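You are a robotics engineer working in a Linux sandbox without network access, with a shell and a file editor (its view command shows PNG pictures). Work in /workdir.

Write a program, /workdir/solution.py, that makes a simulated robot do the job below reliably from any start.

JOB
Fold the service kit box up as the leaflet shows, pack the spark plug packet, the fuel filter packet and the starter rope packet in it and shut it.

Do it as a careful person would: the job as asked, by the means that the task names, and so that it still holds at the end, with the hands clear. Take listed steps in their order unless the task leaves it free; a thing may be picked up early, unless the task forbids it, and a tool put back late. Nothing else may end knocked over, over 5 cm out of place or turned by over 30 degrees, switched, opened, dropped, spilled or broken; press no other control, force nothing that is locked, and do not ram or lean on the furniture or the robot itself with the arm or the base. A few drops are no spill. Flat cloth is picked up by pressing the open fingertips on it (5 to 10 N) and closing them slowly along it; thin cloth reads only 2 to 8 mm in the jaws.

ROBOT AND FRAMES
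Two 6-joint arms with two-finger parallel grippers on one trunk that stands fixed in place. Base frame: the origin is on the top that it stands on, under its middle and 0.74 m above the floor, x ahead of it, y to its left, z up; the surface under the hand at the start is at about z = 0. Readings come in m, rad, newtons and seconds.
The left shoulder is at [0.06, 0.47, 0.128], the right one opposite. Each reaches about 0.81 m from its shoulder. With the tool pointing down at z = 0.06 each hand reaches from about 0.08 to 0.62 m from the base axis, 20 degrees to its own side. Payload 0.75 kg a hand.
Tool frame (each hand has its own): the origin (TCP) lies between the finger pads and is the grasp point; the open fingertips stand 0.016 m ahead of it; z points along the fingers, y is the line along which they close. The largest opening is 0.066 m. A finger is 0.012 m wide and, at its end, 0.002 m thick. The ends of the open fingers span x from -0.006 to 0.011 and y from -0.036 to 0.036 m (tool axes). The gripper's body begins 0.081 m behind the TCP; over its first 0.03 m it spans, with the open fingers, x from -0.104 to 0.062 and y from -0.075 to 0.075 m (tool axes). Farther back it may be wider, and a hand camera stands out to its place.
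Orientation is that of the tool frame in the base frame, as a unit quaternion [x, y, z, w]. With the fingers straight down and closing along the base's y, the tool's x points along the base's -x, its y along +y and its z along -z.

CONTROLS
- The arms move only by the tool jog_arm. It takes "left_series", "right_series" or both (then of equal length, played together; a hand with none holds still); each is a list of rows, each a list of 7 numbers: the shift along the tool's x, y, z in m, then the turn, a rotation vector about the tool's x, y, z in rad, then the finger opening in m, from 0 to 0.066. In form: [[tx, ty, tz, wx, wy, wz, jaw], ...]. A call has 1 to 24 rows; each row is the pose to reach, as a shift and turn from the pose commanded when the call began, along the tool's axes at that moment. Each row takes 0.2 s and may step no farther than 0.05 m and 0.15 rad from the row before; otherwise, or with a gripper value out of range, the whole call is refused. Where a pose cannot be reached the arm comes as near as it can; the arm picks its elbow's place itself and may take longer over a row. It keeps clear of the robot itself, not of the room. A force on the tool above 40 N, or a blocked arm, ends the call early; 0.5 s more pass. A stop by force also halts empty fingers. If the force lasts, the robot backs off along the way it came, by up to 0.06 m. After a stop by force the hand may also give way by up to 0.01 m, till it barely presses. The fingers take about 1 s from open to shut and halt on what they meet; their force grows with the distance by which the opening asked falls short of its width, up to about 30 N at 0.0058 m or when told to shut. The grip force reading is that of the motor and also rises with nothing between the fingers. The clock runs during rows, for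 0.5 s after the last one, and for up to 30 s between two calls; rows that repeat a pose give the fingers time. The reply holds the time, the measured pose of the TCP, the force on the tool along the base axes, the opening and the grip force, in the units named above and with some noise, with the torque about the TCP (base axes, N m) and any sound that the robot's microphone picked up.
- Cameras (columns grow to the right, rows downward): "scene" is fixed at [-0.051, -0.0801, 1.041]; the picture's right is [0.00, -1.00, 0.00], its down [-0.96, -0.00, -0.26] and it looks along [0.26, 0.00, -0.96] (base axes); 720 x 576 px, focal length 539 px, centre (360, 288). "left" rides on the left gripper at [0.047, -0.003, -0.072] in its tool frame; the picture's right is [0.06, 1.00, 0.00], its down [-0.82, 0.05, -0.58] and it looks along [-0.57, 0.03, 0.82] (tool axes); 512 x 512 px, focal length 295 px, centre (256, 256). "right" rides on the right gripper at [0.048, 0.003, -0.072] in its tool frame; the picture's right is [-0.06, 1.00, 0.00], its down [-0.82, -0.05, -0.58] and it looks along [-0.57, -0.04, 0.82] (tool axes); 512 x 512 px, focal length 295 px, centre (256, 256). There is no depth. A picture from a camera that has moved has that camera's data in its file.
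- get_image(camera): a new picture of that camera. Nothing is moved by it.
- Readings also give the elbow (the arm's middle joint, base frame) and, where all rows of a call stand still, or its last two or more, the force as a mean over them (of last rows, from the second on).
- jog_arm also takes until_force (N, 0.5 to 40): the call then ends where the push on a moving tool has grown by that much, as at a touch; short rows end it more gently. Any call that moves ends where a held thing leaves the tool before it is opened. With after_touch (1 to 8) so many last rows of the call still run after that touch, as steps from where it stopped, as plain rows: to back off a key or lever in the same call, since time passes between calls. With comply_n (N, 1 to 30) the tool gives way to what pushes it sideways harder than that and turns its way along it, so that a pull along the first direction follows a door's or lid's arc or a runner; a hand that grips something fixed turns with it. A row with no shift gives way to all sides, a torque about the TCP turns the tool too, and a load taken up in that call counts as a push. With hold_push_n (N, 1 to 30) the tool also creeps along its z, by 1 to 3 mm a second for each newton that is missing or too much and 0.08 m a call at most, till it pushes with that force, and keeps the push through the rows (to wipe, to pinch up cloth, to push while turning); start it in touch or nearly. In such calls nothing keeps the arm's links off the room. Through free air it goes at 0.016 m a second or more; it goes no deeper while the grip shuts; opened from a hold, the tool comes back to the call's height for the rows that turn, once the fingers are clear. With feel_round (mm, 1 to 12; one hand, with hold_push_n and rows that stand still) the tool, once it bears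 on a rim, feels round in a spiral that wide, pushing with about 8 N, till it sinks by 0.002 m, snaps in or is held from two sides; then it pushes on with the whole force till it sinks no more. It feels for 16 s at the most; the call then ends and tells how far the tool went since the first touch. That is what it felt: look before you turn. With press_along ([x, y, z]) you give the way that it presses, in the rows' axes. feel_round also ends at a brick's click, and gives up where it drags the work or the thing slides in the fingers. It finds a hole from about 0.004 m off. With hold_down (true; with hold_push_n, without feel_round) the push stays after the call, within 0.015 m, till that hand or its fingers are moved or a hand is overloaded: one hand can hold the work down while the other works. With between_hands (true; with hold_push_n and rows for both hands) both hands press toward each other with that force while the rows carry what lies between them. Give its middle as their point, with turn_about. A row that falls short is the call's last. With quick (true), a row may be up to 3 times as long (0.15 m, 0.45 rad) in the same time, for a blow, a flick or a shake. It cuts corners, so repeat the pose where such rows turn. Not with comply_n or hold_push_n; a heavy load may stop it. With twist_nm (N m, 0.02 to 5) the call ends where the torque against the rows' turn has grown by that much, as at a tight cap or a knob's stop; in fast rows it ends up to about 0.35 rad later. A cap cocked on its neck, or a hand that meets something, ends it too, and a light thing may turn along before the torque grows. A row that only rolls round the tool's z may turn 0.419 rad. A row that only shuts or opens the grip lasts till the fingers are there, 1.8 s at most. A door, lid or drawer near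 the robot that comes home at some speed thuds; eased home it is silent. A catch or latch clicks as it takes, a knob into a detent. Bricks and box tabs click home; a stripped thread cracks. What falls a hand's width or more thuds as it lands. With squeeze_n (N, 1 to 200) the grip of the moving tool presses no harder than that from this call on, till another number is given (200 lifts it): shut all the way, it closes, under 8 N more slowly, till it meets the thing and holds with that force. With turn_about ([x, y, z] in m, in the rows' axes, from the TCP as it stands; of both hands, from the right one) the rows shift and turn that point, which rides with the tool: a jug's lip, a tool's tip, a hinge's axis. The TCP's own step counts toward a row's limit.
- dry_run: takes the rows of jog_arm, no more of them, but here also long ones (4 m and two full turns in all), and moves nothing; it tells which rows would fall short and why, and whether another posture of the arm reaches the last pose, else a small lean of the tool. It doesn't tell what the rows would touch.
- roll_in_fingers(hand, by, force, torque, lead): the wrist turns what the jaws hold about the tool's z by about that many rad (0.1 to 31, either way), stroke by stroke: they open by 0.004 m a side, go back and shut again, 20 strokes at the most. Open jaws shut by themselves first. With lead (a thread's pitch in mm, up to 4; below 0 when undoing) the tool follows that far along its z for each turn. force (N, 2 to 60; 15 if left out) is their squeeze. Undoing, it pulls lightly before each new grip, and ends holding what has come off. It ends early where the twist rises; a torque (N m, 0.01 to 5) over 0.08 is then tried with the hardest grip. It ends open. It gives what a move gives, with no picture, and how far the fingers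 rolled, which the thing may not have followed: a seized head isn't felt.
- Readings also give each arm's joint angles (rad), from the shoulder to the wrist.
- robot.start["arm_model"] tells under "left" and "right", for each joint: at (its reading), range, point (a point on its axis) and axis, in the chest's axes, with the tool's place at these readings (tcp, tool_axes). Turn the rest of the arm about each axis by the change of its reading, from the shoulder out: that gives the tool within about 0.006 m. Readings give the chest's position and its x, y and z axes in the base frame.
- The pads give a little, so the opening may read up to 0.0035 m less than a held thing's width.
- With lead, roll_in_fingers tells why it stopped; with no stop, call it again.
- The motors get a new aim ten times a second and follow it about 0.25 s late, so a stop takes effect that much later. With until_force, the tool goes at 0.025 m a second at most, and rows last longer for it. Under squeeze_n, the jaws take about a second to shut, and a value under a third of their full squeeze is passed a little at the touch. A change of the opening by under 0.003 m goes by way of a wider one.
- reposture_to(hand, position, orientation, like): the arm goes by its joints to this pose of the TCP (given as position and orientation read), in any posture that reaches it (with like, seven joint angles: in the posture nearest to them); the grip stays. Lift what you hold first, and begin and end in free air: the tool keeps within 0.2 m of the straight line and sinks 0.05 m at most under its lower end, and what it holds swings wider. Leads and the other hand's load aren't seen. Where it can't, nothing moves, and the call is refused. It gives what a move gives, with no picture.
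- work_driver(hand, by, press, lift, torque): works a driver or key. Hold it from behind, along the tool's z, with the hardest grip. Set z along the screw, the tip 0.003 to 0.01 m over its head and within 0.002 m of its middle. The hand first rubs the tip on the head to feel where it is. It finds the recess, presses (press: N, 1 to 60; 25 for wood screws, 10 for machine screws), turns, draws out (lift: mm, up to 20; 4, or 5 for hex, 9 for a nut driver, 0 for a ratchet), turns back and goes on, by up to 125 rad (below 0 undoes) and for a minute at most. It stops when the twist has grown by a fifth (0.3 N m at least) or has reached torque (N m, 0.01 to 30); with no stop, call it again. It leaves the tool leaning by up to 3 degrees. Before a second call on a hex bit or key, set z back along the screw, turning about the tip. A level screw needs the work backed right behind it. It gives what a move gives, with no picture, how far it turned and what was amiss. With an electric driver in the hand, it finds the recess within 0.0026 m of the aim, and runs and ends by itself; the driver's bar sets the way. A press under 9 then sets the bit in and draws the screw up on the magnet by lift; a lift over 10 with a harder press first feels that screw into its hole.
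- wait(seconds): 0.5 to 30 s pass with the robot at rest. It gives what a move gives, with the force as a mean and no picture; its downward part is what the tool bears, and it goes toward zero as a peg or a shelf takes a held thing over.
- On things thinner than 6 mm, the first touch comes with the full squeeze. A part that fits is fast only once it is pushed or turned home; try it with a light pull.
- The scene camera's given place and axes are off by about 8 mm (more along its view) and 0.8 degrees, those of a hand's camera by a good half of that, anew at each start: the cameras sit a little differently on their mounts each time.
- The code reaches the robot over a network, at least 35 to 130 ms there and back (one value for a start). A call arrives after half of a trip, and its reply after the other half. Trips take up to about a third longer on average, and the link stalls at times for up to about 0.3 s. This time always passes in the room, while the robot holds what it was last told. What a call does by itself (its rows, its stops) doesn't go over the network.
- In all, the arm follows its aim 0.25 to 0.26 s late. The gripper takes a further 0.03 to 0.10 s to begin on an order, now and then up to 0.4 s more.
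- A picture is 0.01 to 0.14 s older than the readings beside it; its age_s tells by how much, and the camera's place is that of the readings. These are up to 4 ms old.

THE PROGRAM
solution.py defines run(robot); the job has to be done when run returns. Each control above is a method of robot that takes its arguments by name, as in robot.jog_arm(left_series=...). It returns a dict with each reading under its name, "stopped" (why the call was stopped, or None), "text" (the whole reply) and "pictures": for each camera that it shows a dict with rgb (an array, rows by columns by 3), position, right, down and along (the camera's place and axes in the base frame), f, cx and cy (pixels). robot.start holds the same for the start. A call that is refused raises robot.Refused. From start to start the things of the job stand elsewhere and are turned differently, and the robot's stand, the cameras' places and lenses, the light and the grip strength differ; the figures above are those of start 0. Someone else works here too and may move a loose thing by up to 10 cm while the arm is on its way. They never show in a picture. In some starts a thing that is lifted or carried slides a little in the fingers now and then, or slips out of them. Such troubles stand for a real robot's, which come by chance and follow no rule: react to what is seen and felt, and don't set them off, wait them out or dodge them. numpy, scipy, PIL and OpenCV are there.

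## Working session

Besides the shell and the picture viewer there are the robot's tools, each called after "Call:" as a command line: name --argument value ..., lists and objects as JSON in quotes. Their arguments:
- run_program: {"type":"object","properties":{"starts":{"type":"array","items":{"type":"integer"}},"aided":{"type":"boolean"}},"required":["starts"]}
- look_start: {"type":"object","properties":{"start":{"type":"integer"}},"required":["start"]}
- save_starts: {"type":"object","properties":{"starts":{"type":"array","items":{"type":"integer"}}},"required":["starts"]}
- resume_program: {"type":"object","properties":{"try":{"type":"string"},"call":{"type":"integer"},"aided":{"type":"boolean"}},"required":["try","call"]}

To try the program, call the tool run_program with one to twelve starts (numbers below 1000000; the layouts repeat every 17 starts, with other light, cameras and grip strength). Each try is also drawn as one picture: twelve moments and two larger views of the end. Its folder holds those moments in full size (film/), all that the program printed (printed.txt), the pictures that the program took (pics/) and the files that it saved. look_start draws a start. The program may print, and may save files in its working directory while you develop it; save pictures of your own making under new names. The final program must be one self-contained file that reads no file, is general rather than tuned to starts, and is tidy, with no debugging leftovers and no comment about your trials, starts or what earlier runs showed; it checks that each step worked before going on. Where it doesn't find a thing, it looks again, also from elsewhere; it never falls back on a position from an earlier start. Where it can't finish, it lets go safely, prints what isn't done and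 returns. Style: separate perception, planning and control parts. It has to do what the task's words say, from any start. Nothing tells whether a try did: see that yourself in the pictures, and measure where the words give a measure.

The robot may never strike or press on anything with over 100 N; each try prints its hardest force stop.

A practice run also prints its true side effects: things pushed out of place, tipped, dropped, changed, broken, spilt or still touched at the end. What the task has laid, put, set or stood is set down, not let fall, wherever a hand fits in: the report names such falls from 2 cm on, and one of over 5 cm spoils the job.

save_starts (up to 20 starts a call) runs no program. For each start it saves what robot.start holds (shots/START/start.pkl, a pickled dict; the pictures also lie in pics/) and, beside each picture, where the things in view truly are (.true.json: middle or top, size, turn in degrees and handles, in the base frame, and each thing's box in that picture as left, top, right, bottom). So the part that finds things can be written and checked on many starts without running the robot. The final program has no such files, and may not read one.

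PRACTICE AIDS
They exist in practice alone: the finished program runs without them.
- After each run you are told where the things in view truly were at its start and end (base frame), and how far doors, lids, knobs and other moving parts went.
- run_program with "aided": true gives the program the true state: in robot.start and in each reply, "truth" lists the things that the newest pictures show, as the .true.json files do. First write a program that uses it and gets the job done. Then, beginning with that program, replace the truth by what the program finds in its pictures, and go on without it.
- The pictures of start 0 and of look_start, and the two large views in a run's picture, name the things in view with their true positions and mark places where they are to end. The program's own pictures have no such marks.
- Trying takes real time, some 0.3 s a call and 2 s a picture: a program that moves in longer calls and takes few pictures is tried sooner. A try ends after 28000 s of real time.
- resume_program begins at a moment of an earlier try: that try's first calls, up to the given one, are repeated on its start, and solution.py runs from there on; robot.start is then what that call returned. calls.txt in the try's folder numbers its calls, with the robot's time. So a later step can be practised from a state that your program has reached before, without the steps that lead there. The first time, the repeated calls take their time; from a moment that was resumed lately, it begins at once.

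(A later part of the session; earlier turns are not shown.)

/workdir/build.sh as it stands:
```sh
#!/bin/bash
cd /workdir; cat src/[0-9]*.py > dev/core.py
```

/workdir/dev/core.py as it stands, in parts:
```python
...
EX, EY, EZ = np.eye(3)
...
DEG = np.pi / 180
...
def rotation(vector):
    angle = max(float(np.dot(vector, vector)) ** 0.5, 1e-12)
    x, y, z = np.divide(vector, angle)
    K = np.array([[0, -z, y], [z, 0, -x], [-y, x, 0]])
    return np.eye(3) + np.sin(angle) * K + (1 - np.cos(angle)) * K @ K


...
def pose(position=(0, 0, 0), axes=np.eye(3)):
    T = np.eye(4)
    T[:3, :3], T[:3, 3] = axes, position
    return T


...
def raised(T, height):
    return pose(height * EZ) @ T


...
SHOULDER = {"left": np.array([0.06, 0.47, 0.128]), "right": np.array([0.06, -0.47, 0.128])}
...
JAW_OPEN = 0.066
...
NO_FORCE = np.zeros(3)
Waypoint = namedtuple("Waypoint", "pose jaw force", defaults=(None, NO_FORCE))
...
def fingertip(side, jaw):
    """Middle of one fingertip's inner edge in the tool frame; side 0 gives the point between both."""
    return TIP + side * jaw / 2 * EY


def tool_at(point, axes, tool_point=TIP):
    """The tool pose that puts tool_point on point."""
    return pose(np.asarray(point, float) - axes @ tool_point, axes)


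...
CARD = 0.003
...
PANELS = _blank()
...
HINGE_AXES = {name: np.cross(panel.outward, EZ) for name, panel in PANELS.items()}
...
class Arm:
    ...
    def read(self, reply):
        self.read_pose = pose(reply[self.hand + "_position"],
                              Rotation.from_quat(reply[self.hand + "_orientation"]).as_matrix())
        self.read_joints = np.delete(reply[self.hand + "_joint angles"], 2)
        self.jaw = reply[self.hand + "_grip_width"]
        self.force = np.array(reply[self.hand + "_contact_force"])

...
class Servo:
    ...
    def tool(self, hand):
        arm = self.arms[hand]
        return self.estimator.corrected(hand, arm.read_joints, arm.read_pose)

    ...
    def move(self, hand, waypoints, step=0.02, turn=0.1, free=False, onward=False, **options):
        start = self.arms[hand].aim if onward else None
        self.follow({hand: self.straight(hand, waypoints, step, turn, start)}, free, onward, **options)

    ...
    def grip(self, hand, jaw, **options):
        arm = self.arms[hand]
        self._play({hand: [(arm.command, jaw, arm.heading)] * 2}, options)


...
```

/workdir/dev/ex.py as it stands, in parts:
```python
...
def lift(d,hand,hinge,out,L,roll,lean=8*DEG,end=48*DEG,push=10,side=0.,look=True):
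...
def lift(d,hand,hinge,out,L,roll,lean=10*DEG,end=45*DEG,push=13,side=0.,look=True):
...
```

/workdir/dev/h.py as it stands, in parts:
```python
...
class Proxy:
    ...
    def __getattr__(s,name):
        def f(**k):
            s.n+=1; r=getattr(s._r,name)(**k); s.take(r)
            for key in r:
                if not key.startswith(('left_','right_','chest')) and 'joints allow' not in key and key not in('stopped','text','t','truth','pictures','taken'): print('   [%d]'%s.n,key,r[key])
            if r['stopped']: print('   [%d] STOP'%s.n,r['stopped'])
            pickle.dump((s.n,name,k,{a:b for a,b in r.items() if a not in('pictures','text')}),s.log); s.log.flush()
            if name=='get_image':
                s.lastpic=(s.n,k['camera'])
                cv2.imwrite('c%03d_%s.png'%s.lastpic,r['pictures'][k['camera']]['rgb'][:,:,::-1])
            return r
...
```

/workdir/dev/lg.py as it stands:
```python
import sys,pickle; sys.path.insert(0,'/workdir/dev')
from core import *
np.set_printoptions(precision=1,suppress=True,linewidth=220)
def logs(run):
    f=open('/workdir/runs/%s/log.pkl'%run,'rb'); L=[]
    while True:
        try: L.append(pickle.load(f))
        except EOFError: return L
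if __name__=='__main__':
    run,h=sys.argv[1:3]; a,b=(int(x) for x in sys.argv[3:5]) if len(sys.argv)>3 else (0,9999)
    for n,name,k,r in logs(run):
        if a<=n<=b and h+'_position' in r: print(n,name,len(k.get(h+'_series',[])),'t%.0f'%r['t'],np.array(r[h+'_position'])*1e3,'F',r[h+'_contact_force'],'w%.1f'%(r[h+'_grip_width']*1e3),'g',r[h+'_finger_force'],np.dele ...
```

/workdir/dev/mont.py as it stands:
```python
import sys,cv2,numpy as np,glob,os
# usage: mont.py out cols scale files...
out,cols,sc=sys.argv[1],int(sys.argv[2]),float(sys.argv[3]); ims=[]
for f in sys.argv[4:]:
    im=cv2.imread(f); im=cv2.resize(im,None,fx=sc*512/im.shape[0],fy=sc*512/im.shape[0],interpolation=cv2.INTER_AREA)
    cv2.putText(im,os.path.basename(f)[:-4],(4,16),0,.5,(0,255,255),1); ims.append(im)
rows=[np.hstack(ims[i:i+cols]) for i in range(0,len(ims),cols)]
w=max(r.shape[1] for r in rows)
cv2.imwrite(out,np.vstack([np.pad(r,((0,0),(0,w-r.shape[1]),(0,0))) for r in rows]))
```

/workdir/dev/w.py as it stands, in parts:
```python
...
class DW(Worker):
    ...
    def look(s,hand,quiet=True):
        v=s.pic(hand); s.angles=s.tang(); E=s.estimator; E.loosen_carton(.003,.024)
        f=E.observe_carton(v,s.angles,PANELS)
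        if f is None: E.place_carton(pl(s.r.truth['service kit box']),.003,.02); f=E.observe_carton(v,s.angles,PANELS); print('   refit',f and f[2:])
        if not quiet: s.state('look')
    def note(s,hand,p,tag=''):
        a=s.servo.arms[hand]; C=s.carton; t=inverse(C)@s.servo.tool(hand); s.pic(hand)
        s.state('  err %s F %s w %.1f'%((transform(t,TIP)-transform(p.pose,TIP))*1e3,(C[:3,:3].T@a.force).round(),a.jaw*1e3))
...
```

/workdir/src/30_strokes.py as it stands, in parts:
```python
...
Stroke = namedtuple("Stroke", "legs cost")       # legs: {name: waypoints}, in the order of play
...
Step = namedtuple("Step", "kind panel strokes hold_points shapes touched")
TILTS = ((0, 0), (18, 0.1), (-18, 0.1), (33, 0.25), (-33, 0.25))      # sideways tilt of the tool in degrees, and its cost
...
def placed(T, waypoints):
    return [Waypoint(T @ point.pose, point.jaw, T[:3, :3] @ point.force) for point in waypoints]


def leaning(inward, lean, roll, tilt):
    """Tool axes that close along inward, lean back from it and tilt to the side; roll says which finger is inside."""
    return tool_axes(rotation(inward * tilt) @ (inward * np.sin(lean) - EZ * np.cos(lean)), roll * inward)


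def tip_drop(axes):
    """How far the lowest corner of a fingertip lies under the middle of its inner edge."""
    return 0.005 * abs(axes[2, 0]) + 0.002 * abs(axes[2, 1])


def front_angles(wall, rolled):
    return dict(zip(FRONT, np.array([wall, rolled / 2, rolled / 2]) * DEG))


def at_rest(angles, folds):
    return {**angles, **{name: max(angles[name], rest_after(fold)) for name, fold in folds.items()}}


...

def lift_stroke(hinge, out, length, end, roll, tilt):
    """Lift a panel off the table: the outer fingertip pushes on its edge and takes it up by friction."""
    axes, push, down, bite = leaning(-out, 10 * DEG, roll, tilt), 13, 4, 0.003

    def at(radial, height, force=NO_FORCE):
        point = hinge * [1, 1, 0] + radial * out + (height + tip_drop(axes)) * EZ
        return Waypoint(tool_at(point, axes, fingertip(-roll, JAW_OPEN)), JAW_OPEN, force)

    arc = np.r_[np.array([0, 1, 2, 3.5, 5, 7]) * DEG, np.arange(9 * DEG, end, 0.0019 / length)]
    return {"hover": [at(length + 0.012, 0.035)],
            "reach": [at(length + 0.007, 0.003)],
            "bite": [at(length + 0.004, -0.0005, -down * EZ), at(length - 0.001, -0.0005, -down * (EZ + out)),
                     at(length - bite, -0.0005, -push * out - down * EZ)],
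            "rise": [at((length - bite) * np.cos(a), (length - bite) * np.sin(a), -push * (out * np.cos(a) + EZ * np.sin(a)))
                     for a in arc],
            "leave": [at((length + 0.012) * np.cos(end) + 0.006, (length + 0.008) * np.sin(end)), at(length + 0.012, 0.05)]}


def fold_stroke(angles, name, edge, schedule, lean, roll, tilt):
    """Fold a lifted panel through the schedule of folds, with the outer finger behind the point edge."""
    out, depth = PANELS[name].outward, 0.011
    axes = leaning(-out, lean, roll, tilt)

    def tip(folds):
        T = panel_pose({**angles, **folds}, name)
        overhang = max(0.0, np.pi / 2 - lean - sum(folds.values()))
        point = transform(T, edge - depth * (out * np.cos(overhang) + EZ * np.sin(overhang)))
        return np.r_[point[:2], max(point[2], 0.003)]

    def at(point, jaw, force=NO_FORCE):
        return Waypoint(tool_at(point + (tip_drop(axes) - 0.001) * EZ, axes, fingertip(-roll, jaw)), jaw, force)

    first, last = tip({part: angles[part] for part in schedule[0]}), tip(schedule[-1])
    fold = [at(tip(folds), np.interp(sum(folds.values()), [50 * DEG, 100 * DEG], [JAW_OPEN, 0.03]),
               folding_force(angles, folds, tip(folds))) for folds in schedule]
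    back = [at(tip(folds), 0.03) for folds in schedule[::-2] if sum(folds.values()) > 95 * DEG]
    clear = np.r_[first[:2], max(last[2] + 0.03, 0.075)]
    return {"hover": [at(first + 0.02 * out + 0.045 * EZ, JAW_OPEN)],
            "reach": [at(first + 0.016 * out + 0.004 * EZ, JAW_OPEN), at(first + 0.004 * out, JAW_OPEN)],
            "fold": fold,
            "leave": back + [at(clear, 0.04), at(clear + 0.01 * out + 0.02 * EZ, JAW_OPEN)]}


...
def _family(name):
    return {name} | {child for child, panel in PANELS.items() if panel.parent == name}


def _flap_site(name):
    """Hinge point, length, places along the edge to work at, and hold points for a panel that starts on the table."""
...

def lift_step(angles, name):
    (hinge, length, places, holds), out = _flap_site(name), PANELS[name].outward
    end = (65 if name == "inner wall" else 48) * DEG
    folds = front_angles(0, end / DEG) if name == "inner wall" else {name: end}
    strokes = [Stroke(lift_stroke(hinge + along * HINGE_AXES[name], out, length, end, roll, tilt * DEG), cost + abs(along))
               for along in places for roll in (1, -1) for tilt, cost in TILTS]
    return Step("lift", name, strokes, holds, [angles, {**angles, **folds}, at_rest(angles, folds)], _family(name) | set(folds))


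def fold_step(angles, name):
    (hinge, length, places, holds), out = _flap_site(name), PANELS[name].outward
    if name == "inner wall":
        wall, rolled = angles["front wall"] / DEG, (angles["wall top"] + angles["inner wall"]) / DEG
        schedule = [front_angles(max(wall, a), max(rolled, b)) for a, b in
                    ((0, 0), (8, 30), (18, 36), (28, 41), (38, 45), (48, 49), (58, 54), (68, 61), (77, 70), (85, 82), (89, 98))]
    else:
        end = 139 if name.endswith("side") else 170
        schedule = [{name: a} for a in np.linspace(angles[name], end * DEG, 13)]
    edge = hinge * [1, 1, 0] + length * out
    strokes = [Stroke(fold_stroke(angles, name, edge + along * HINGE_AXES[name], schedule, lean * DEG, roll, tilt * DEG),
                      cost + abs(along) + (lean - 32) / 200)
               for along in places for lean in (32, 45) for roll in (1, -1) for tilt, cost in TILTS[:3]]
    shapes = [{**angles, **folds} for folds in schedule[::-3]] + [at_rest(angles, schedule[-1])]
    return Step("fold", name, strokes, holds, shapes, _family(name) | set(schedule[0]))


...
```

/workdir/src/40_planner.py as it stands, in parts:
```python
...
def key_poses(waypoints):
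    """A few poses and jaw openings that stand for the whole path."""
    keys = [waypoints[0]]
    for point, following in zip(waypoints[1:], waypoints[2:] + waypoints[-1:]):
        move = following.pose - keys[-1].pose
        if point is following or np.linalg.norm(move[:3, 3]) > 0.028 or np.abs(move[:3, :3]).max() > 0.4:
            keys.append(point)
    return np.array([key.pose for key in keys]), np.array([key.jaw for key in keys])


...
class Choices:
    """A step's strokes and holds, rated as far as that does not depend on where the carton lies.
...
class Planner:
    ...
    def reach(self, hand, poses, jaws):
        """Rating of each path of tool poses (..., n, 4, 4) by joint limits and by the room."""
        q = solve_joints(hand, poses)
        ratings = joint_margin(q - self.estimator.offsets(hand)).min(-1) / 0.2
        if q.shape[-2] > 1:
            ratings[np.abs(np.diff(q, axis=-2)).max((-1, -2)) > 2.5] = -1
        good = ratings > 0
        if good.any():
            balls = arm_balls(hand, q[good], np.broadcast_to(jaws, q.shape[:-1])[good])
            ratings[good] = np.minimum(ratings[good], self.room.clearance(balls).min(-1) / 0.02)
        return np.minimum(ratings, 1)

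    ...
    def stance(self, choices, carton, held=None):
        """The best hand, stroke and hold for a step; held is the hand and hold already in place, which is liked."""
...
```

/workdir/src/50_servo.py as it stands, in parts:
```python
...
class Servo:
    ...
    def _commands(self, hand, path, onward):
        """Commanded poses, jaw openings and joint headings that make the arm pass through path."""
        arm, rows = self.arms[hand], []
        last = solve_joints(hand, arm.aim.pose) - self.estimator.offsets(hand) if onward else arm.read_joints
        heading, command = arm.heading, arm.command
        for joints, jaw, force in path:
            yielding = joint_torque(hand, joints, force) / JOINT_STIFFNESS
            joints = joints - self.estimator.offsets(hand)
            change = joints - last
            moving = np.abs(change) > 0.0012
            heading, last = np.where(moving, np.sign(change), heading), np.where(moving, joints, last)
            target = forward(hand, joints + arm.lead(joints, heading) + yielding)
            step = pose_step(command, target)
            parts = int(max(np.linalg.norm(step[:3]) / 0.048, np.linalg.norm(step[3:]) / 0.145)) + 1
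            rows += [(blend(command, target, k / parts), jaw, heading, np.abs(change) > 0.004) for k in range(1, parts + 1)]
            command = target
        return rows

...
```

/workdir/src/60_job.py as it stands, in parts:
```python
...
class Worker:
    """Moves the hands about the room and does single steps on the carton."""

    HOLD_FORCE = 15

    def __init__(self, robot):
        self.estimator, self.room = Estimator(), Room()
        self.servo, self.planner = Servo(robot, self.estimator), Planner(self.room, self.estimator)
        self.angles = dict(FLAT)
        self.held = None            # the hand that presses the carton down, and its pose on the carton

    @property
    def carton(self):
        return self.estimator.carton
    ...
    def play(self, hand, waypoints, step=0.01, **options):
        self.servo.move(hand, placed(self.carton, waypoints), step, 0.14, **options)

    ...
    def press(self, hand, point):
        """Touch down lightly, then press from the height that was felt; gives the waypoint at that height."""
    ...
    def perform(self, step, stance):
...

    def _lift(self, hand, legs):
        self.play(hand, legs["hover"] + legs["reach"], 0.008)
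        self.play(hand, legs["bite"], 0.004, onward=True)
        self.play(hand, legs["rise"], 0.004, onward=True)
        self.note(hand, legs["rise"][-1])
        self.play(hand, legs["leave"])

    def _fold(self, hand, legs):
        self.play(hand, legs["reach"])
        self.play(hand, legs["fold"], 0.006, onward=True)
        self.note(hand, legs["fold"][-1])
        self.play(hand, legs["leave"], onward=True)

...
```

Call:
resume_program --try "006_start4" --call 33 --aided true

```text
start 4: the program crashed; ended at 178 s after 62 calls; force stops 0; side effects: none; picture: runs/025_start4/film.png
truly, at the start (base frame, m): service kit box middle [0.214, -0.144, 0.002], turned -38.0 degrees; spark plug packet middle [0.087, 0.098, 0.01], turned 172.0 degrees; service kit box inside top [0.215, -0.143, 0.003], turned -38.0 degrees; fuel filter packet middle [0.237, 0.162, 0.01], turned 120.0 degrees; starter rope packet middle [0.677, 0.152, 0.009], turned 20.0 degrees; service kit box right back ear middle [0.36, -0.153, 0.002], turned to 0.0 degrees (shut 90.0, open 0.0); service kit box right side middle [0.308, -0.219, 0.002], turned to 0.0 degrees (shut 90.0, open 0.0); box leaflet middle [0.549, -0.132, 0.133], turned -105.0 degrees; service kit box right lid wing middle [0.404, -0.081, 0.002], turned to 0.0 degrees (shut 90.0, open 0.0); service kit box lid flap middle [0.363, 0.044, 0.002], turned to 0.0 degrees (shut 90.0, open 0.0); service kit box right front ear middle [0.253, -0.287, 0.002], turned to -0.0 degrees (shut 90.0, open 0.0); service kit box back wall middle [0.267, -0.077, 0.002], turned to -0.0 degrees (shut 90.0, open 0.0); service kit box left lid wing middle [0.232, 0.055, 0.002], turned to 0.0 degrees (shut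 90.0, open 0.0); service kit box lid middle [0.316, -0.015, 0.002], turned to -0.0 degrees (shut 90.0, open 0.0); service kit box front wall middle [0.16, -0.211, 0.002], turned to -0.0 degrees (shut 90.0, open 0.0); service kit box wall top middle [0.144, -0.232, 0.002], turned to -0.0 degrees (shut 90.0, open 0.0)
truly, at the end (base frame, m): service kit box middle [0.223, -0.188, 0.002], turned -9.0 degrees; spark plug packet middle [0.087, 0.098, 0.01], turned 172.0 degrees; service kit box inside top [0.224, -0.187, 0.003], turned -9.0 degrees; fuel filter packet middle [0.237, 0.162, 0.01], turned 120.0 degrees; starter rope packet middle [0.677, 0.152, 0.009], turned 20.0 degrees; service kit box back wall middle [0.237, -0.104, 0.002], turned to 0.1 degrees (shut 90.0, open 0.0); service kit box left side middle [0.105, -0.17, 0.002], turned to 0.9 degrees (shut 90.0, open 0.0); service kit box right side middle [0.326, -0.204, 0.024], turned to 72.4 degrees (shut 90.0, open 0.0); service kit box left back ear middle [0.118, -0.086, 0.002], turned to 0.2 degrees (shut 90.0, open 0.0); service kit box right back ear middle [0.339, -0.121, 0.024], turned to -0.3 degrees (shut 90.0, open 0.0); service kit box front wall middle [0.21, -0.273, 0.002], turned to 0.1 degrees (shut 90.0, open 0.0); service kit box lid middle [0.249, -0.025, 0.002], turned to -0.2 degrees (shut 90.0, open 0.0); service kit box left front ear middle [0.091, -0.256, 0.002], turned to 0.1 degrees (shut 90.0, open 0.0); service kit box wall top middle [0.206, -0.299, 0.002], turned to -0.1 degrees (shut 90.0, open 0.0); service kit box right front ear middle [0.312, -0.291, 0.024], turned to -0.3 degrees (shut 90.0, open 0.0); service kit box left lid wing middle [0.141, -0.005, 0.002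], turned to 0.0 degrees (shut 90.0, open 0.0)
truly, parts that move: service kit box right back ear turns from 90 (shut) to 0 (open) degrees: 0 at the start, -8 to 0.2 on the way, -0.3 at the end; service kit box right side turns from 90 (shut) to 0 (open) degrees: 0 at the start, 0 to 139.2 on the way, 72.4 at the end; service kit box right lid wing turns from 90 (shut) to 0 (open) degrees: 0 at the start, 0 to 0 on the way, 0 at the end; service kit box lid flap turns from 90 (shut) to 0 (open) degrees: 0 at the start, 0 to 0 on the way, 0 at the end; service kit box right front ear turns from 90 (shut) to 0 (open) degrees: -0 at the start, -8 to 0.2 on the way, -0.3 at the end; service kit box back wall turns from 90 (shut) to 0 (open) degrees: -0 at the start, -0 to 0.2 on the way, 0.1 at the end; service kit box left lid wing turns from 90 (shut) to 0 (open) degrees: 0 at the start, 0 to 0 on the way, 0 at the end; service kit box lid turns from 90 (shut) to 0 (open) degrees: -0 at the start, -0.2 to -0 on the way, -0.2 at the end
slide to [ 220. -200.  -10.]
   felt 1.0 [ 1.  13.6  4.8]
   felt 0.8 [ 1.4 11.1  5.6]
48 slid box [0.221, -0.196, 0.002] -10.0 0 
SNAP 48 
== lift left side right score 0.91 cost 0.00 hold (array([40., 30.]), array([ -0., -62., -79.]))
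   felt 1.1 [  9.6 -22.    7.6]
59   err [ 9.8 -4.8 -3.9] F [-1. -1. -7.] w 65.6 box [0.231, -0.19, 0.002] -8.0 0 
61 look box [0.231, -0.19, 0.002] -8.0 0 
SNAP 61 
== fold left side right score 1.01 cost 0.00 hold (array([40., 30.]), array([ -0., -62., -79.]))
67   err [ 7.3 -7.1 -4. ] F [-2.  2.  5.] w 30.3 box [0.23, -0.189, 0.002] -8.0 0 
69 look box [0.23, -0.189, 0.002] -8.0 0 
SNAP 69 
== lift right side right score 0.94 cost 0.00 hold (array([-40.,  30.]), array([ 26., -26., -93.]))
   felt 0.4 [-0.7  5.  16.1]
85   err [-14.9  -2.9  -8.8] F [ 9.  9. -3.] w 65.9 box [0.223, -0.188, 0.002] -9.0 0 RS=4
87 look box [0.223, -0.188, 0.002] -9.0 0 RS=4
SNAP 87 
== fold right side right score 0.46 cost 0.03 hold (array([-40.,  30.]), array([ 26., -26., -93.]))
92   err [-3.8  0.2  2.7] F [14.  9.  6.] w 30.5 box [0.223, -0.188, 0.001] -9.0 0 RBE=-8 RS=139 RFE=-8
94 look box [0.223, -0.188, 0.002] -9.0 0 RS=72
SNAP 94 
slide to [[[  60. -320. -180.]
  [  60. -320. -170.]
  [  60. -320. -160.]
  ...
  [ 420.  140.  150.]
  [ 420.  140.  160.]
  [ 420.  140.  170.]]]
Traceback (most recent call last):
  File "solution.py", line 10, in run
    d.do(mk,n,chs[i+1:]); d.snap()
    ~~~~^^^^^^^^^^^^^^^^
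  File "/workdir/dev/w.py", line 42, in do
    g=s.planner.best_place(s.angles,table_place(s.carton),[[[ch]]]+list(later)); print('slide to',s.planner.places[g]*[1e3,1e3,1/DEG]); s.slide(g); s.state('slid')
                                                                                                                                        ~~~~~~~^^^
  File "/workdir/dev/core.py", line 1405, in slide
    route = self.planner.route(self.angles, here, goal)
  File "/workdir/dev/core.py", line 1019, in route
    while before[chain[-1]] < len(before):
          ^^^^^^^^^^^^^^^^^^^^^^^^^^^^^^^
ValueError: The truth value of an array with more than one element is ambiguous. Use a.any() or a.all()
```

```bash
cd /workdir
python3 - <<'E'
s=open('src/30_strokes.py').read()
a=s.index('def lift_stroke'); b=s.index('def fold_stroke')
s=s[:a]+'''def lift_stroke(edge, out, end, roll, tilt):
    """Lift a panel off the table: the inner fingertip presses the card down behind the crease, the jaws
    squeeze the panel's edge, and the hand tips over the inner fingertip."""
    spare, level = 0.005, 2.5 * DEG
    foot = edge * [1, 1, 0] + (spare - JAW_OPEN) * out + CARD * EZ

    def at(lean, jaw, span=JAW_OPEN - spare, force=-13 * EZ):
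        axes = rotation(lean * np.cross(out, EZ)) @ leaning(-out, level, roll, tilt)
        return Waypoint(tool_at(foot + tip_drop(axes) * EZ, axes, fingertip(roll, span)), jaw, force)

    down, tipped = at(0, JAW_OPEN, JAW_OPEN), at(end, JAW_OPEN, JAW_OPEN, NO_FORCE)
    return {"hover": [Waypoint(raised(down.pose, 0.035), JAW_OPEN)],
            "press": [down],
            "rise": [at(lean, 0.0) for lean in np.r_[np.array([0, 2, 4.5, 7.5]) * DEG, np.linspace(11 * DEG, end, 6)]],
            "leave": [tipped, Waypoint(raised(tipped.pose, 0.03), JAW_OPEN)]}


'''+s[b:]
a=s.index('def lift_step'); b=s.index('def fold_step')
s=s[:a]+'''def lift_step(angles, name):
    (hinge, length, places, _), out = _flap_site(name), PANELS[name].outward
    end = (42 if name == "inner wall" else 34) * DEG
    folds = front_angles(0, 52) if name == "inner wall" else {name: 45 * DEG}
    strokes = [Stroke(lift_stroke(hinge + length * out + along * HINGE_AXES[name], out, end, roll, tilt * DEG), cost + abs(along))
               for along in places for roll in (1, -1) for tilt, cost in TILTS]
    return Step("lift", name, strokes, (), [angles, {**angles, **folds}, at_rest(angles, folds)], _family(name) | set(folds))


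'''+s[b:]
open('src/30_strokes.py','w').write(s)
s=open('src/60_job.py').read()
a=s.index('    def _lift'); b=s.index('    def _fold')
s=s[:a]+'''    def _lift(self, hand, legs):
        self.play(hand, legs["hover"])
        felt = self.press(hand, legs["press"][0]).pose[2, 3] - legs["press"][0].pose[2, 3]
        self.servo.grip(hand, 0.0, squeeze_n=self.SQ)
        self.note(hand, legs["rise"][0])
        self.servo.arms[hand].aim = self.servo.arms[hand].aim._replace(jaw=0.0)
        self.play(hand, placed(pose(felt * EZ), legs["rise"]), onward=True)
        self.note(hand, legs["rise"][-1])
        self.servo.grip(hand, JAW_OPEN, squeeze_n=200)
        self.play(hand, legs["leave"])

'''+s[b:]
s=s.replace("    HOLD_FORCE = 15\n","    HOLD_FORCE = 15\n    SQ = 12\n")
open('src/60_job.py','w').write(s)
s=open('src/40_planner.py').read()
s=s.replace("return np.array([key.pose for key in keys]), np.array([key.jaw for key in keys])","return np.array([key.pose for key in keys]), np.array([key.jaw for key in keys])")
open('src/40_planner.py','w').write(s)
E
./build.sh; cat > solution.py <<'E'
import sys; sys.path.insert(0,'/workdir/dev')
from w import *
def run(robot):
    d=DW(robot,('025_start4',48))
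    for n in ['left side','right side','inner wall','left wing','right wing','flap']:
        ch=Choices(lift_step(d.angles,n)); st=d.planner.stance(ch,d.carton); print('==',n,st.hand,st.score,st.stroke and st.stroke.cost)
        if st.score>.2:
            try: d.perform(ch.step,st); d.look(st.hand,False)
            except Trouble as e: print(e); d.servo.grip(st.hand,JAW_OPEN,squeeze_n=200); d.servo.move(st.hand,[(raised(d.servo.tool(st.hand),.04),None)])
E
```

```text
(no output)
```

Call:
resume_program --try "025_start4" --call 48 --aided true

```text
start 4: the program ran to its end; ended at 206 s after 73 calls; force stops 0; side effects: none; picture: runs/026_start4/film.png
truly, at the start (base frame, m): service kit box middle [0.214, -0.144, 0.002], turned -38.0 degrees; spark plug packet middle [0.087, 0.098, 0.01], turned 172.0 degrees; service kit box inside top [0.215, -0.143, 0.003], turned -38.0 degrees; fuel filter packet middle [0.237, 0.162, 0.01], turned 120.0 degrees; starter rope packet middle [0.677, 0.152, 0.009], turned 20.0 degrees; service kit box right back ear middle [0.36, -0.153, 0.002], turned to 0.0 degrees (shut 90.0, open 0.0); service kit box right side middle [0.308, -0.219, 0.002], turned to 0.0 degrees (shut 90.0, open 0.0); box leaflet middle [0.549, -0.132, 0.133], turned -105.0 degrees; service kit box right lid wing middle [0.404, -0.081, 0.002], turned to 0.0 degrees (shut 90.0, open 0.0); service kit box lid flap middle [0.363, 0.044, 0.002], turned to 0.0 degrees (shut 90.0, open 0.0); service kit box right front ear middle [0.253, -0.287, 0.002], turned to -0.0 degrees (shut 90.0, open 0.0); service kit box back wall middle [0.267, -0.077, 0.002], turned to -0.0 degrees (shut 90.0, open 0.0); service kit box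 left lid wing middle [0.232, 0.055, 0.002], turned to 0.0 degrees (shut 90.0, open 0.0); service kit box lid middle [0.316, -0.015, 0.002], turned to -0.0 degrees (shut 90.0, open 0.0); service kit box front wall middle [0.16, -0.211, 0.002], turned to -0.0 degrees (shut 90.0, open 0.0); service kit box wall top middle [0.144, -0.232, 0.002], turned to -0.0 degrees (shut 90.0, open 0.0)
truly, at the end (base frame, m): service kit box middle [0.224, -0.2, 0.002], turned -10.0 degrees; spark plug packet middle [0.087, 0.098, 0.01], turned 172.0 degrees; service kit box inside top [0.224, -0.198, 0.003], turned -10.0 degrees; fuel filter packet middle [0.237, 0.162, 0.01], turned 120.0 degrees; starter rope packet middle [0.677, 0.152, 0.009], turned 20.0 degrees; service kit box lid flap middle [0.266, 0.037, 0.004], turned to 7.5 degrees (shut 90.0, open 0.0); service kit box lid middle [0.253, -0.037, 0.002], turned to 0.0 degrees (shut 90.0, open 0.0); service kit box right lid wing middle [0.361, -0.054, 0.002], turned to 0.9 degrees (shut 90.0, open 0.0); service kit box back wall middle [0.239, -0.116, 0.002], turned to 0.0 degrees (shut 90.0, open 0.0); service kit box left lid wing middle [0.147, -0.015, 0.007], turned to 18.6 degrees (shut 90.0, open 0.0); yellow spray tip middle [0.22, 0.43, 0.008], turned -95.0 degrees; service kit box left back ear middle [0.121, -0.095, 0.002], turned to 0.2 degrees (shut 90.0, open 0.0); red spray tip middle [0.18, 0.35, 0.008], turned -83.0 degrees; service kit box right side middle [0.342, -0.221, 0.002], turned to 0.4 degrees (shut 90.0, open 0.0); box leaflet middle [0.549, -0.132, 0.133], turned -105.0 degrees; service kit box left side middle [0.106, -0.179, 0.002], turned to 0.5 degrees (shut 90.0, open 0.0)
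truly, parts that move: service kit box right back ear turns from 90 (shut) to 0 (open) degrees: 0 at the start, 0 to 0.2 on the way, 0.2 at the end; service kit box right side turns from 90 (shut) to 0 (open) degrees: 0 at the start, 0 to 0.4 on the way, 0.4 at the end; service kit box right lid wing turns from 90 (shut) to 0 (open) degrees: 0 at the start, 0 to 0.9 on the way, 0.9 at the end; service kit box lid flap turns from 90 (shut) to 0 (open) degrees: 0 at the start, 0 to 7.5 on the way, 7.5 at the end; service kit box right front ear turns from 90 (shut) to 0 (open) degrees: -0 at the start, -0 to 0.3 on the way, 0.2 at the end; service kit box back wall turns from 90 (shut) to 0 (open) degrees: -0 at the start, -0.1 to 0.1 on the way, 0 at the end; service kit box left lid wing turns from 90 (shut) to 0 (open) degrees: 0 at the start, 0 to 18.7 on the way, 18.6 at the end; service kit box lid turns from 90 (shut) to 0 (open) degrees: -0 at the start, -0.1 to 0.1 on the way, 0 at the end
== left side right 1.0 0
   felt 0.9 [ 0.8 14.9  6. ]
55   err [-2.9 -4.   1. ] F [-3.  3.  6.] w 44.2 box [0.226, -0.198, 0.002] -9.0 0 
57   err [ 3.1 -3.4 -7.2] F [ -4. -10.  -0.] w 8.2 box [0.227, -0.198, 0.002] -9.0 0 
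60 look box [0.235, -0.196, 0.002] -10.0 0 
== right side right 1.0 0
   felt -0.1 [ 2.5  1.7 19.8]
67   err [ 0.6  0.5 -0.5] F [ 5.  5. 20.] w 60.5 box [0.237, -0.197, 0.002] -10.0 0 
69   err [-4.6 -5.1 -8.1] F [ 4.  9. -3.] w 20.9 box [0.237, -0.199, 0.002] -11.0 0 
72 look box [0.228, -0.195, 0.002] -10.0 0 
== inner wall right 1.0 0
   felt -0.5 [ 3.1  1.1 35. ]
79   err [-0.5 -4.3 -0.6] F [ 1.  0. 37.] w 64.1 box [0.228, -0.197, 0.002] -10.0 0 
81   err [ 0.9  1.3 -5. ] F [ -2. -10.   4.] w 43.6 box [0.229, -0.194, 0.002] -10.0 0 WT=4 IW=2
84 look box [0.23, -0.189, 0.002] -10.0 0 WT=5 IW=2
== left wing left 1.0 0
   felt 0.8 [ 1.  -8.7 19.3]
91   err [-1.7  1.8  0.7] F [-1.  0. 16.] w 60.6 box [0.228, -0.188, 0.002] -10.0 0 WT=5 IW=2
93   err [ 2.   0.5 -4.4] F [-10.  14.   8.] w 43.5 box [0.228, -0.188, 0.002] -10.0 0 LLW=19 WT=5 IW=2
96 look box [0.232, -0.192, 0.002] -10.0 0 LLW=19 WT=5 IW=2
== right wing right 1.0 0
   felt 0.4 [ 9.  12.2 19. ]
104   err [ 2.3 -0.6  0.3] F [ 4.  8. 18.] w 58.8 box [0.234, -0.192, 0.002] -10.0 0 LLW=19
106   err [-7.2 -2.7 -8.6] F [ 2. 10.  0.] w 22.9 box [0.232, -0.193, 0.002] -11.0 0 LLW=19
109 look box [0.225, -0.192, 0.002] -10.0 0 LLW=19
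== flap right 0.955 0.045
   felt 0.9 [ -8.5 -14.8  11. ]
116   err [0.3 1.4 0.7] F [ 1.  6. 17.] w 59.7 box [0.225, -0.19, 0.002] -10.0 0 LLW=19
118   err [-1.9 -8.5 -7.1] F [3. 7. 7.] w 35.0 box [0.225, -0.194, 0.002] -10.0 0 LF=8 LLW=19
121 look box [0.224, -0.2, 0.002] -10.0 0 LF=8 LLW=19
```

```bash
cd /workdir && python3 - <<'E'
s=open('src/50_servo.py').read()
s=s.replace('''            heading, last = np.where(moving, np.sign(change), heading), np.where(moving, joints, last)
''','''            heading, last = np.where(moving, np.sign(change), heading), np.where(moving, joints, last)
            if onward and np.abs(change).max() < 0.012:
                heading = np.where(np.abs(yielding) > 0.003, np.sign(yielding), heading)
''')
open('src/50_servo.py','w').write(s)
E
./build.sh; cat > solution.py <<'E'
import sys; sys.path.insert(0,'/workdir/dev')
from w import *
def lift(s,hand,legs,sq=7,N=17):
    S=s.servo; a=S.arms[hand]
    s.play(hand,legs['hover'])
    p=s.press(hand,legs['press'][0]._replace(force=-N*EZ)); felt=p.pose[2,3]-legs['press'][0].pose[2,3]
    S.grip(hand,0.,squeeze_n=sq); print('   w',a.jaw*1e3,a.force,S.reply[hand+'_finger_force']); a.aim=a.aim._replace(jaw=0.)
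    rise=[w._replace(force=-N*EZ) for w in placed(pose(felt*EZ),legs['rise'])]
    for part in (rise[1:3],rise[3:5],rise[5:7],rise[7:]):
        s.play(hand,part,onward=True); s.note(hand,part[-1])
        if a.jaw<.03: break
    S.grip(hand,JAW_OPEN,squeeze_n=200); S.move(hand,[(raised(S.tool(hand),.04),None)])
def run(robot):
    d=DW(robot,('025_start4',48)); d._lift=lambda h,l:lift(d,h,l)
    for n in ['left side','right side','inner wall','left wing','right wing','flap']:
        ch=Choices(lift_step(d.angles,n)); st=d.planner.stance(ch,d.carton); print('==',n,st.hand,st.score,st.stroke and st.stroke.cost)
        if st.score>.2:
            try: d.perform(ch.step,st); d.look(st.hand,False)
            except Trouble as e: print(e); d.servo.grip(st.hand,JAW_OPEN,squeeze_n=200); d.servo.move(st.hand,[(raised(d.servo.tool(st.hand),.04),None)])
E
```

```text
(no output)
```

Call:
resume_program --try "025_start4" --call 48 --aided true

```text
start 4: the program ran to its end; ended at 211 s after 87 calls; force stops 2, the hardest at 45 N; side effects: none; picture: runs/027_start4/film.png
truly, at the start (base frame, m): service kit box middle [0.214, -0.144, 0.002], turned -38.0 degrees; spark plug packet middle [0.087, 0.098, 0.01], turned 172.0 degrees; service kit box inside top [0.215, -0.143, 0.003], turned -38.0 degrees; fuel filter packet middle [0.237, 0.162, 0.01], turned 120.0 degrees; starter rope packet middle [0.677, 0.152, 0.009], turned 20.0 degrees; service kit box right back ear middle [0.36, -0.153, 0.002], turned to 0.0 degrees (shut 90.0, open 0.0); service kit box right side middle [0.308, -0.219, 0.002], turned to 0.0 degrees (shut 90.0, open 0.0); box leaflet middle [0.549, -0.132, 0.133], turned -105.0 degrees; service kit box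 right lid wing middle [0.404, -0.081, 0.002], turned to 0.0 degrees (shut 90.0, open 0.0); service kit box lid flap middle [0.363, 0.044, 0.002], turned to 0.0 degrees (shut 90.0, open 0.0); service kit box right front ear middle [0.253, -0.287, 0.002], turned to -0.0 degrees (shut 90.0, open 0.0); service kit box back wall middle [0.267, -0.077, 0.002], turned to -0.0 degrees (shut 90.0, open 0.0); service kit box left lid wing middle [0.232, 0.055, 0.002], turned to 0.0 degrees (shut 90.0, open 0.0); service kit box lid middle [0.316, -0.015, 0.002], turned to -0.0 degrees (shut 90.0, open 0.0); service kit box front wall middle [0.16, -0.211, 0.002], turned to -0.0 degrees (shut 90.0, open 0.0); service kit box wall top middle [0.144, -0.232, 0.002], turned to -0.0 degrees (shut 90.0, open 0.0)
truly, at the end (base frame, m): service kit box middle [0.217, -0.202, 0.002], turned -11.0 degrees; spark plug packet middle [0.087, 0.098, 0.01], turned 172.0 degrees; service kit box inside top [0.217, -0.201, 0.003], turned -11.0 degrees; fuel filter packet middle [0.237, 0.162, 0.01], turned 120.0 degrees; starter rope packet middle [0.677, 0.152, 0.009], turned 20.0 degrees; service kit box lid flap middle [0.262, 0.034, 0.002], turned to 0.6 degrees (shut 90.0, open 0.0); service kit box lid middle [0.248, -0.04, 0.002], turned to 0.1 degrees (shut 90.0, open 0.0); service kit box left lid wing middle [0.141, -0.017, 0.004], turned to 8.1 degrees (shut 90.0, open 0.0); service kit box right lid wing middle [0.355, -0.058, 0.005], turned to 12.7 degrees (shut 90.0, open 0.0); service kit box back wall middle [0.233, -0.119, 0.002], turned to -0.1 degrees (shut 90.0, open 0.0); service kit box left back ear middle [0.115, -0.097, 0.002], turned to 0.3 degrees (shut 90.0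, open 0.0); service kit box right back ear middle [0.351, -0.142, 0.002], turned to 0.2 degrees (shut 90.0, open 0.0); service kit box inner wall middle [0.191, -0.338, 0.002], turned to 0.1 degrees (shut 90.0, open 0.0); service kit box left side middle [0.099, -0.18, 0.002], turned to 0.4 degrees (shut 90.0, open 0.0); service kit box wall top middle [0.196, -0.313, 0.002], turned to 1.1 degrees (shut 90.0, open 0.0); service kit box right side middle [0.335, -0.225, 0.002], turned to 0.4 degrees (shut 90.0, open 0.0)
truly, parts that move: service kit box right back ear turns from 90 (shut) to 0 (open) degrees: 0 at the start, 0 to 0.2 on the way, 0.2 at the end; service kit box right side turns from 90 (shut) to 0 (open) degrees: 0 at the start, 0 to 0.5 on the way, 0.4 at the end; service kit box right lid wing turns from 90 (shut) to 0 (open) degrees: 0 at the start, 0 to 32.1 on the way, 12.7 at the end; service kit box lid flap turns from 90 (shut) to 0 (open) degrees: 0 at the start, 0 to 6.8 on the way, 0.6 at the end; service kit box right front ear turns from 90 (shut) to 0 (open) degrees: -0 at the start, -0 to 0.2 on the way, 0.1 at the end; service kit box back wall turns from 90 (shut) to 0 (open) degrees: -0 at the start, -0.1 to 0.1 on the way, -0.1 at the end; service kit box left lid wing turns from 90 (shut) to 0 (open) degrees: 0 at the start, 0 to 18.5 on the way, 8.1 at the end; service kit box lid turns from 90 (shut) to 0 (open) degrees: -0 at the start, -0.1 to 0.1 on the way, 0.1 at the end
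0 LLW=18 WT=1
   [94] stops so far 2, the hardest at 45 N
95   err [ 7.7 -0.2 -2.9] F [-3.  6. 15.] w 47.3 box [0.22, -0.198, 0.002] -11.0 0 LLW=8 WT=1
   [96] stops so far 2, the hardest at 45 N
97   err [ 10.1   2.7 -11.6] F [-5. 10.  8.] w 18.6 box [0.214, -0.193, 0.002] -10.0 0 LLW=8 WT=1
   [98] stops so far 2, the hardest at 45 N
   [99] stops so far 2, the hardest at 45 N
100 look box [0.219, -0.199, 0.002] -10.0 0 LLW=8 WT=1
== right wing right 1.0 0
   [101] stops so far 2, the hardest at 45 N
   [102] stops so far 2, the hardest at 45 N
   [104] stops so far 2, the hardest at 45 N
   [105] stops so far 2, the hardest at 45 N
   [106] stops so far 2, the hardest at 45 N
   felt 0.2 [ 6.2  9.6 24.5]
   [107] stops so far 2, the hardest at 45 N
   w 62.7 [ 4.2  4.9 21.9] 5.3
   [108] stops so far 2, the hardest at 45 N
109   err [-0.1 -1.4  0.1] F [ 9. 18. 12.] w 61.4 box [0.219, -0.2, 0.002] -11.0 0 RLW=8 LLW=8
   [110] stops so far 2, the hardest at 45 N
111   err [-0.5 -1.7 -0.4] F [ 7. 15. 14.] w 60.4 box [0.218, -0.2, 0.002] -11.0 0 RLW=18 LLW=8
   [112] stops so far 2, the hardest at 45 N
113   err [-1.5 -1.3 -0.6] F [ 6. 17. 13.] w 58.6 box [0.218, -0.2, 0.002] -11.0 0 RLW=32 LLW=8
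   [114] stops so far 2, the hardest at 45 N
115   err [-6.6 -2.5 -3.9] F [0. 8. 7.] w 45.5 box [0.218, -0.202, 0.002] -11.0 0 RLW=13 LLW=8
   [116] stops so far 2, the hardest at 45 N
   [117] stops so far 2, the hardest at 45 N
118 look box [0.216, -0.204, 0.002] -11.0 0 RLW=13 LLW=8
== flap left 0.9 0.1
   [119] stops so far 2, the hardest at 45 N
   [120] stops so far 2, the hardest at 45 N
   [121] stops so far 2, the hardest at 45 N
   [123] stops so far 2, the hardest at 45 N
   [124] stops so far 2, the hardest at 45 N
   [125] stops so far 2, the hardest at 45 N
   felt 1.0 [  6.8 -17.2  23.2]
   [126] stops so far 2, the hardest at 45 N
   w 61.5 [ 4.  -5.6 21.3] 6.3
   [127] stops so far 2, the hardest at 45 N
128   err [ 1.1  3.4 -0.3] F [-6. 14. 18.] w 60.8 box [0.216, -0.2, 0.002] -11.0 0 RLW=13 LF=7 LLW=8 WT=1
   [129] stops so far 2, the hardest at 45 N
130   err [-0.7 -1.6 -2.1] F [-2.  5. 12.] w 42.4 box [0.215, -0.196, 0.002] -11.0 0 RLW=13 LLW=8 WT=1
   [131] stops so far 2, the hardest at 45 N
132   err [-3.  -3.3 -6.7] F [-3.  4. 12.] w 20.7 box [0.215, -0.187, 0.002] -11.0 0 RLW=13 LLW=8 WT=1
   [133] stops so far 2, the hardest at 45 N
   [134] stops so far 2, the hardest at 45 N
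135 look box [0.217, -0.202, 0.002] -11.0 0 RLW=13 LLW=8 WT=1
```

```bash
cd /workdir && sed -i "s/and 'joints allow' not in key/and 'joints allow' not in key and 'stops so far' not in key and not key.startswith('stopped')/" dev/h.py; grep -v "stops so far" runs/027_start4/printed.txt | head -38 | cut -c1-170; python3 dev/mont.py v/m.png 4 0.7 $(ls runs/027_start4/c*.png | head -8)
```

```text
== left side right 1.0 0
   felt 0.7 [ 1.1 10.7 29.7]
   w 64.5 [-2.5  6.8 27.6] 5.6
56   err [ 1.8 -1.6  0.3] F [-0. -5.  0.] w 49.9 box [0.218, -0.196, 0.002] -10.0 0 
58   err [ 3.2 -2.4 -2.8] F [  2. -11.  14.] w 29.1 box [0.217, -0.196, 0.002] -10.0 0 
   [59] stopped in row 1 (right hand) the force on the tool passed its limit at 40 N (the readings are from after the stop); the commanded pose is now the measured one
   [59] STOP stopped in row 1 (right hand): the force on the tool passed its limit at 40 N (the readings are from after the stop); the commanded pose is now the measured 
the arm stopped: stopped in row 1 (right hand): the force on the tool passed its limit at 40 N (the readings are from after the stop); the commanded pose is now the measu
== right side right 1.0 0
   felt -0.3 [ 5.3  3.9 28.1]
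   w 65.19999999999999 [ 4.5  4.7 27.6] 6.3
69   err [-4.9 -2.6 -0.4] F [ 1.  4. 14.] w 48.3 box [0.226, -0.197, 0.002] -10.0 0 
71   err [-8.7 -2.2 -2. ] F [-0.  8. 13.] w 37.1 box [0.229, -0.197, 0.002] -10.0 0 
73   err [-7.1 -4.5 -6.1] F [3. 6. 2.] w 17.7 box [0.237, -0.201, 0.002] -10.0 0 
76 look box [0.22, -0.198, 0.002] -11.0 0 
== inner wall right 1.0 0
   [81] stopped in row 2 (right hand) the force on the tool passed its limit at 45 N (the readings are from after the stop); the commanded pose is now the measured one
   [81] STOP stopped in row 2 (right hand): the force on the tool passed its limit at 45 N (the readings are from after the stop); the commanded pose is now the measured 
the arm stopped: stopped in row 2 (right hand): the force on the tool passed its limit at 45 N (the readings are from after the stop); the commanded pose is now the measu
== left wing left 1.0 0
   felt 0.8 [-0.6 -9.7 24.3]
   w 62.300000000000004 [ 2.3 -8.1 25.7] 6.3
91   err [ 0.8 -0.3 -0.1] F [-10.  15.  17.] w 61.8 box [0.22, -0.198, 0.002] -11.0 0 LLW=8 WT=1
93   err [ 1.3 -0.3  0. ] F [-9. 15. 16.] w 60.8 box [0.22, -0.198, 0.002] -11.0 0 LLW=18 WT=1
95   err [ 7.7 -0.2 -2.9] F [-3.  6. 15.] w 47.3 box [0.22, -0.198, 0.002] -11.0 0 LLW=8 WT=1
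97   err [ 10.1   2.7 -11.6] F [-5. 10.  8.] w 18.6 box [0.214, -0.193, 0.002] -10.0 0 LLW=8 WT=1
100 look box [0.219, -0.199, 0.002] -10.0 0 LLW=8 WT=1
== right wing right 1.0 0
   felt 0.2 [ 6.2  9.6 24.5]
   w 62.7 [ 4.2  4.9 21.9] 5.3
109   err [-0.1 -1.4  0.1] F [ 9. 18. 12.] w 61.4 box [0.219, -0.2, 0.002] -11.0 0 RLW=8 LLW=8
111   err [-0.5 -1.7 -0.4] F [ 7. 15. 14.] w 60.4 box [0.218, -0.2, 0.002] -11.0 0 RLW=18 LLW=8
113   err [-1.5 -1.3 -0.6] F [ 6. 17. 13.] w 58.6 box [0.218, -0.2, 0.002] -11.0 0 RLW=32 LLW=8
115   err [-6.6 -2.5 -3.9] F [0. 8. 7.] w 45.5 box [0.218, -0.202, 0.002] -11.0 0 RLW=13 LLW=8
118 look box [0.216, -0.204, 0.002] -11.0 0 RLW=13 LLW=8
== flap left 0.9 0.1
   felt 1.0 [  6.8 -17.2  23.2]
   w 61.5 [ 4.  -5.6 21.3] 6.3
```

View /workdir/v/m.png

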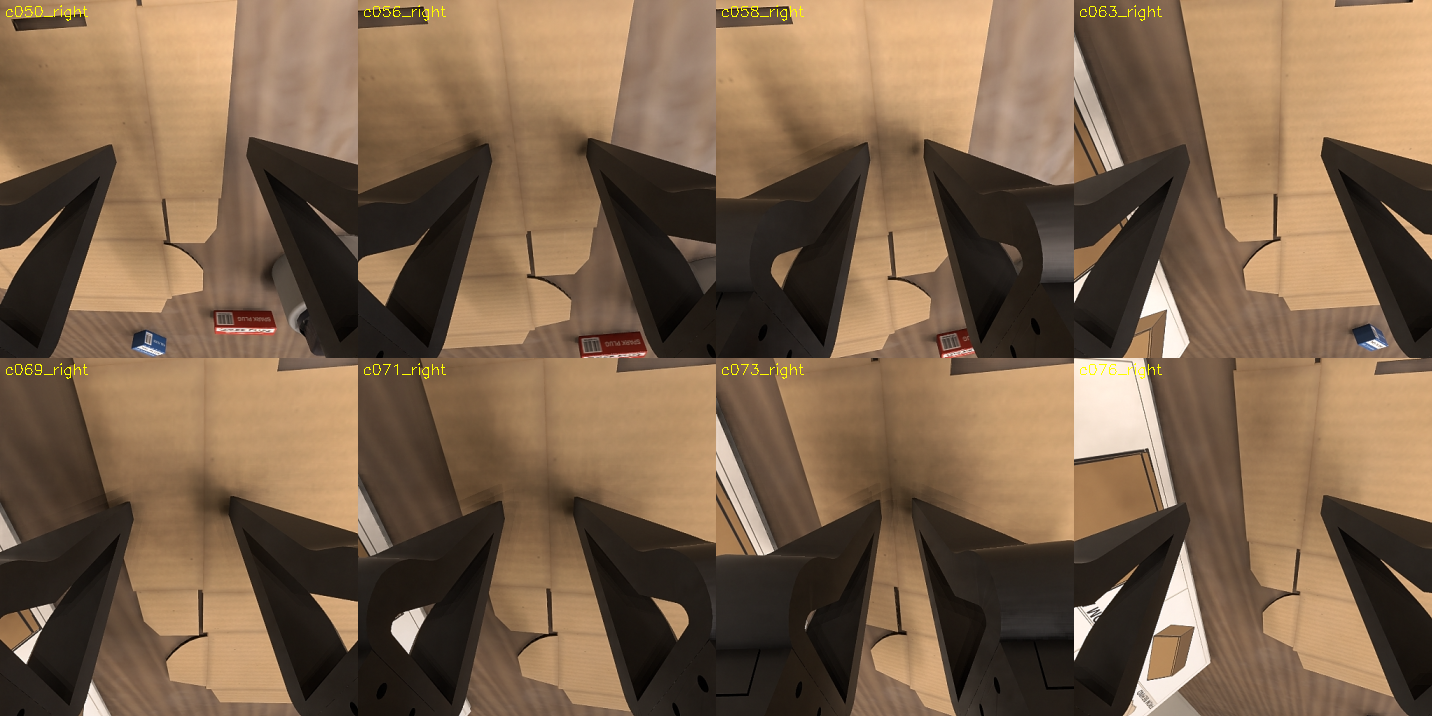

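```bash
cd /workdir && python3 - <<'E'
s=open('src/30_strokes.py').read()
a=s.index('def lift_stroke'); b=s.index('def fold_stroke')
s=s[:a]+'''def lift_stroke(edge, out, end, roll, tilt):
    """Lift a panel off the table: the outer fingertip comes up against its edge, the inner one presses the card
    down behind the crease, the jaws squeeze, and the hand tips over the inner fingertip."""
    edge, level, press = edge * [1, 1, 0] - 0.003 * out, 2.4 * DEG, -16 * EZ

    def sweeping(distance, height, force=NO_FORCE):
        axes = leaning(-out, level + 2.5 * DEG, roll, tilt)
        return Waypoint(tool_at(edge + distance * out + (height + tip_drop(axes)) * EZ, axes, fingertip(-roll, JAW_OPEN)), JAW_OPEN, force)

    def tipping(lean, jaw, force):
        axes = rotation(lean * np.cross(out, EZ)) @ leaning(-out, level, roll, tilt)
        return Waypoint(tool_at(edge - JAW_OPEN * out + (CARD + tip_drop(axes)) * EZ, axes, fingertip(roll, JAW_OPEN)), jaw, force)

    tipped = tipping(end, JAW_OPEN, NO_FORCE)
    return {"hover": [sweeping(0.011, 0.035)],
            "reach": [sweeping(0.011, 0.007), sweeping(0.01, 0), sweeping(0.009, 0, -4 * EZ), sweeping(0, 0, -4 * EZ)],
            "press": [tipping(0, JAW_OPEN, press)],
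            "rise": [tipping(lean, 0.0, press) for lean in np.r_[np.array([1.5, 3.5, 6]) * DEG, np.linspace(9 * DEG, end, 6)]],
            "leave": [tipped, Waypoint(raised(tipped.pose, 0.03), JAW_OPEN)]}


'''+s[b:]
s=s.replace('''end = (42 if name == "inner wall" else 34) * DEG''','''end = (36 if name == "inner wall" else 28) * DEG''').replace('''front_angles(0, 52) if name == "inner wall" else {name: 45 * DEG}''','''front_angles(0, 49) if name == "inner wall" else {name: 39 * DEG}''')
open('src/30_strokes.py','w').write(s)
s=open('src/40_planner.py').read()
s=s.replace('''        good = ratings > 0
''','''        # close to the shoulder the joints' friction reads as so much force that a press would trip the stop
        ratings = np.minimum(ratings, (np.linalg.norm(poses[..., :2, 3] - SHOULDER[hand][:2], axis=-1).min(-1) - 0.2) / 0.12)
        good = ratings > 0
''')
open('src/40_planner.py','w').write(s)
E
./build.sh; cat > solution.py <<'E'
import sys; sys.path.insert(0,'/workdir/dev')
from w import *
def lift(s,hand,legs,sq=13):
    S=s.servo; a=S.arms[hand]
    s.play(hand,legs['hover']+legs['reach'][:1]); s.play(hand,legs['reach'][1:],.004,onward=True)
    felt=S.tool(hand)[2,3]-legs['reach'][-1].pose[2,3]; up=pose(felt*EZ)
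    s.play(hand,placed(up,legs['press']),onward=True); print('   felt %.1f'%(felt*1e3),a.force)
    S.grip(hand,0.,squeeze_n=sq); print('   w',a.jaw*1e3,a.force,S.reply[hand+'_finger_force']); a.aim=a.aim._replace(jaw=0.)
    s.play(hand,placed(up,legs['rise']),onward=True); s.note(hand,legs['rise'][-1])
    S.grip(hand,JAW_OPEN,squeeze_n=200); s.play(hand,legs['leave'])
def run(robot):
    d=DW(robot,('025_start4',48)); d._lift=lambda h,l:lift(d,h,l)
    for n in ['left side','right side','left wing','right wing','flap','inner wall']:
        ch=Choices(lift_step(d.angles,n)); st=d.planner.stance(ch,d.carton); print('==',n,st.hand,st.score,st.stroke and st.stroke.cost)
        if st.stroke:
            try: d.perform(ch.step,st); d.look(st.hand,False)
            except Trouble as e: print(e); d.servo.grip(st.hand,JAW_OPEN,squeeze_n=200); d.servo.move(st.hand,[(raised(d.servo.tool(st.hand),.04),None)])
E
```

```text
(no output)
```

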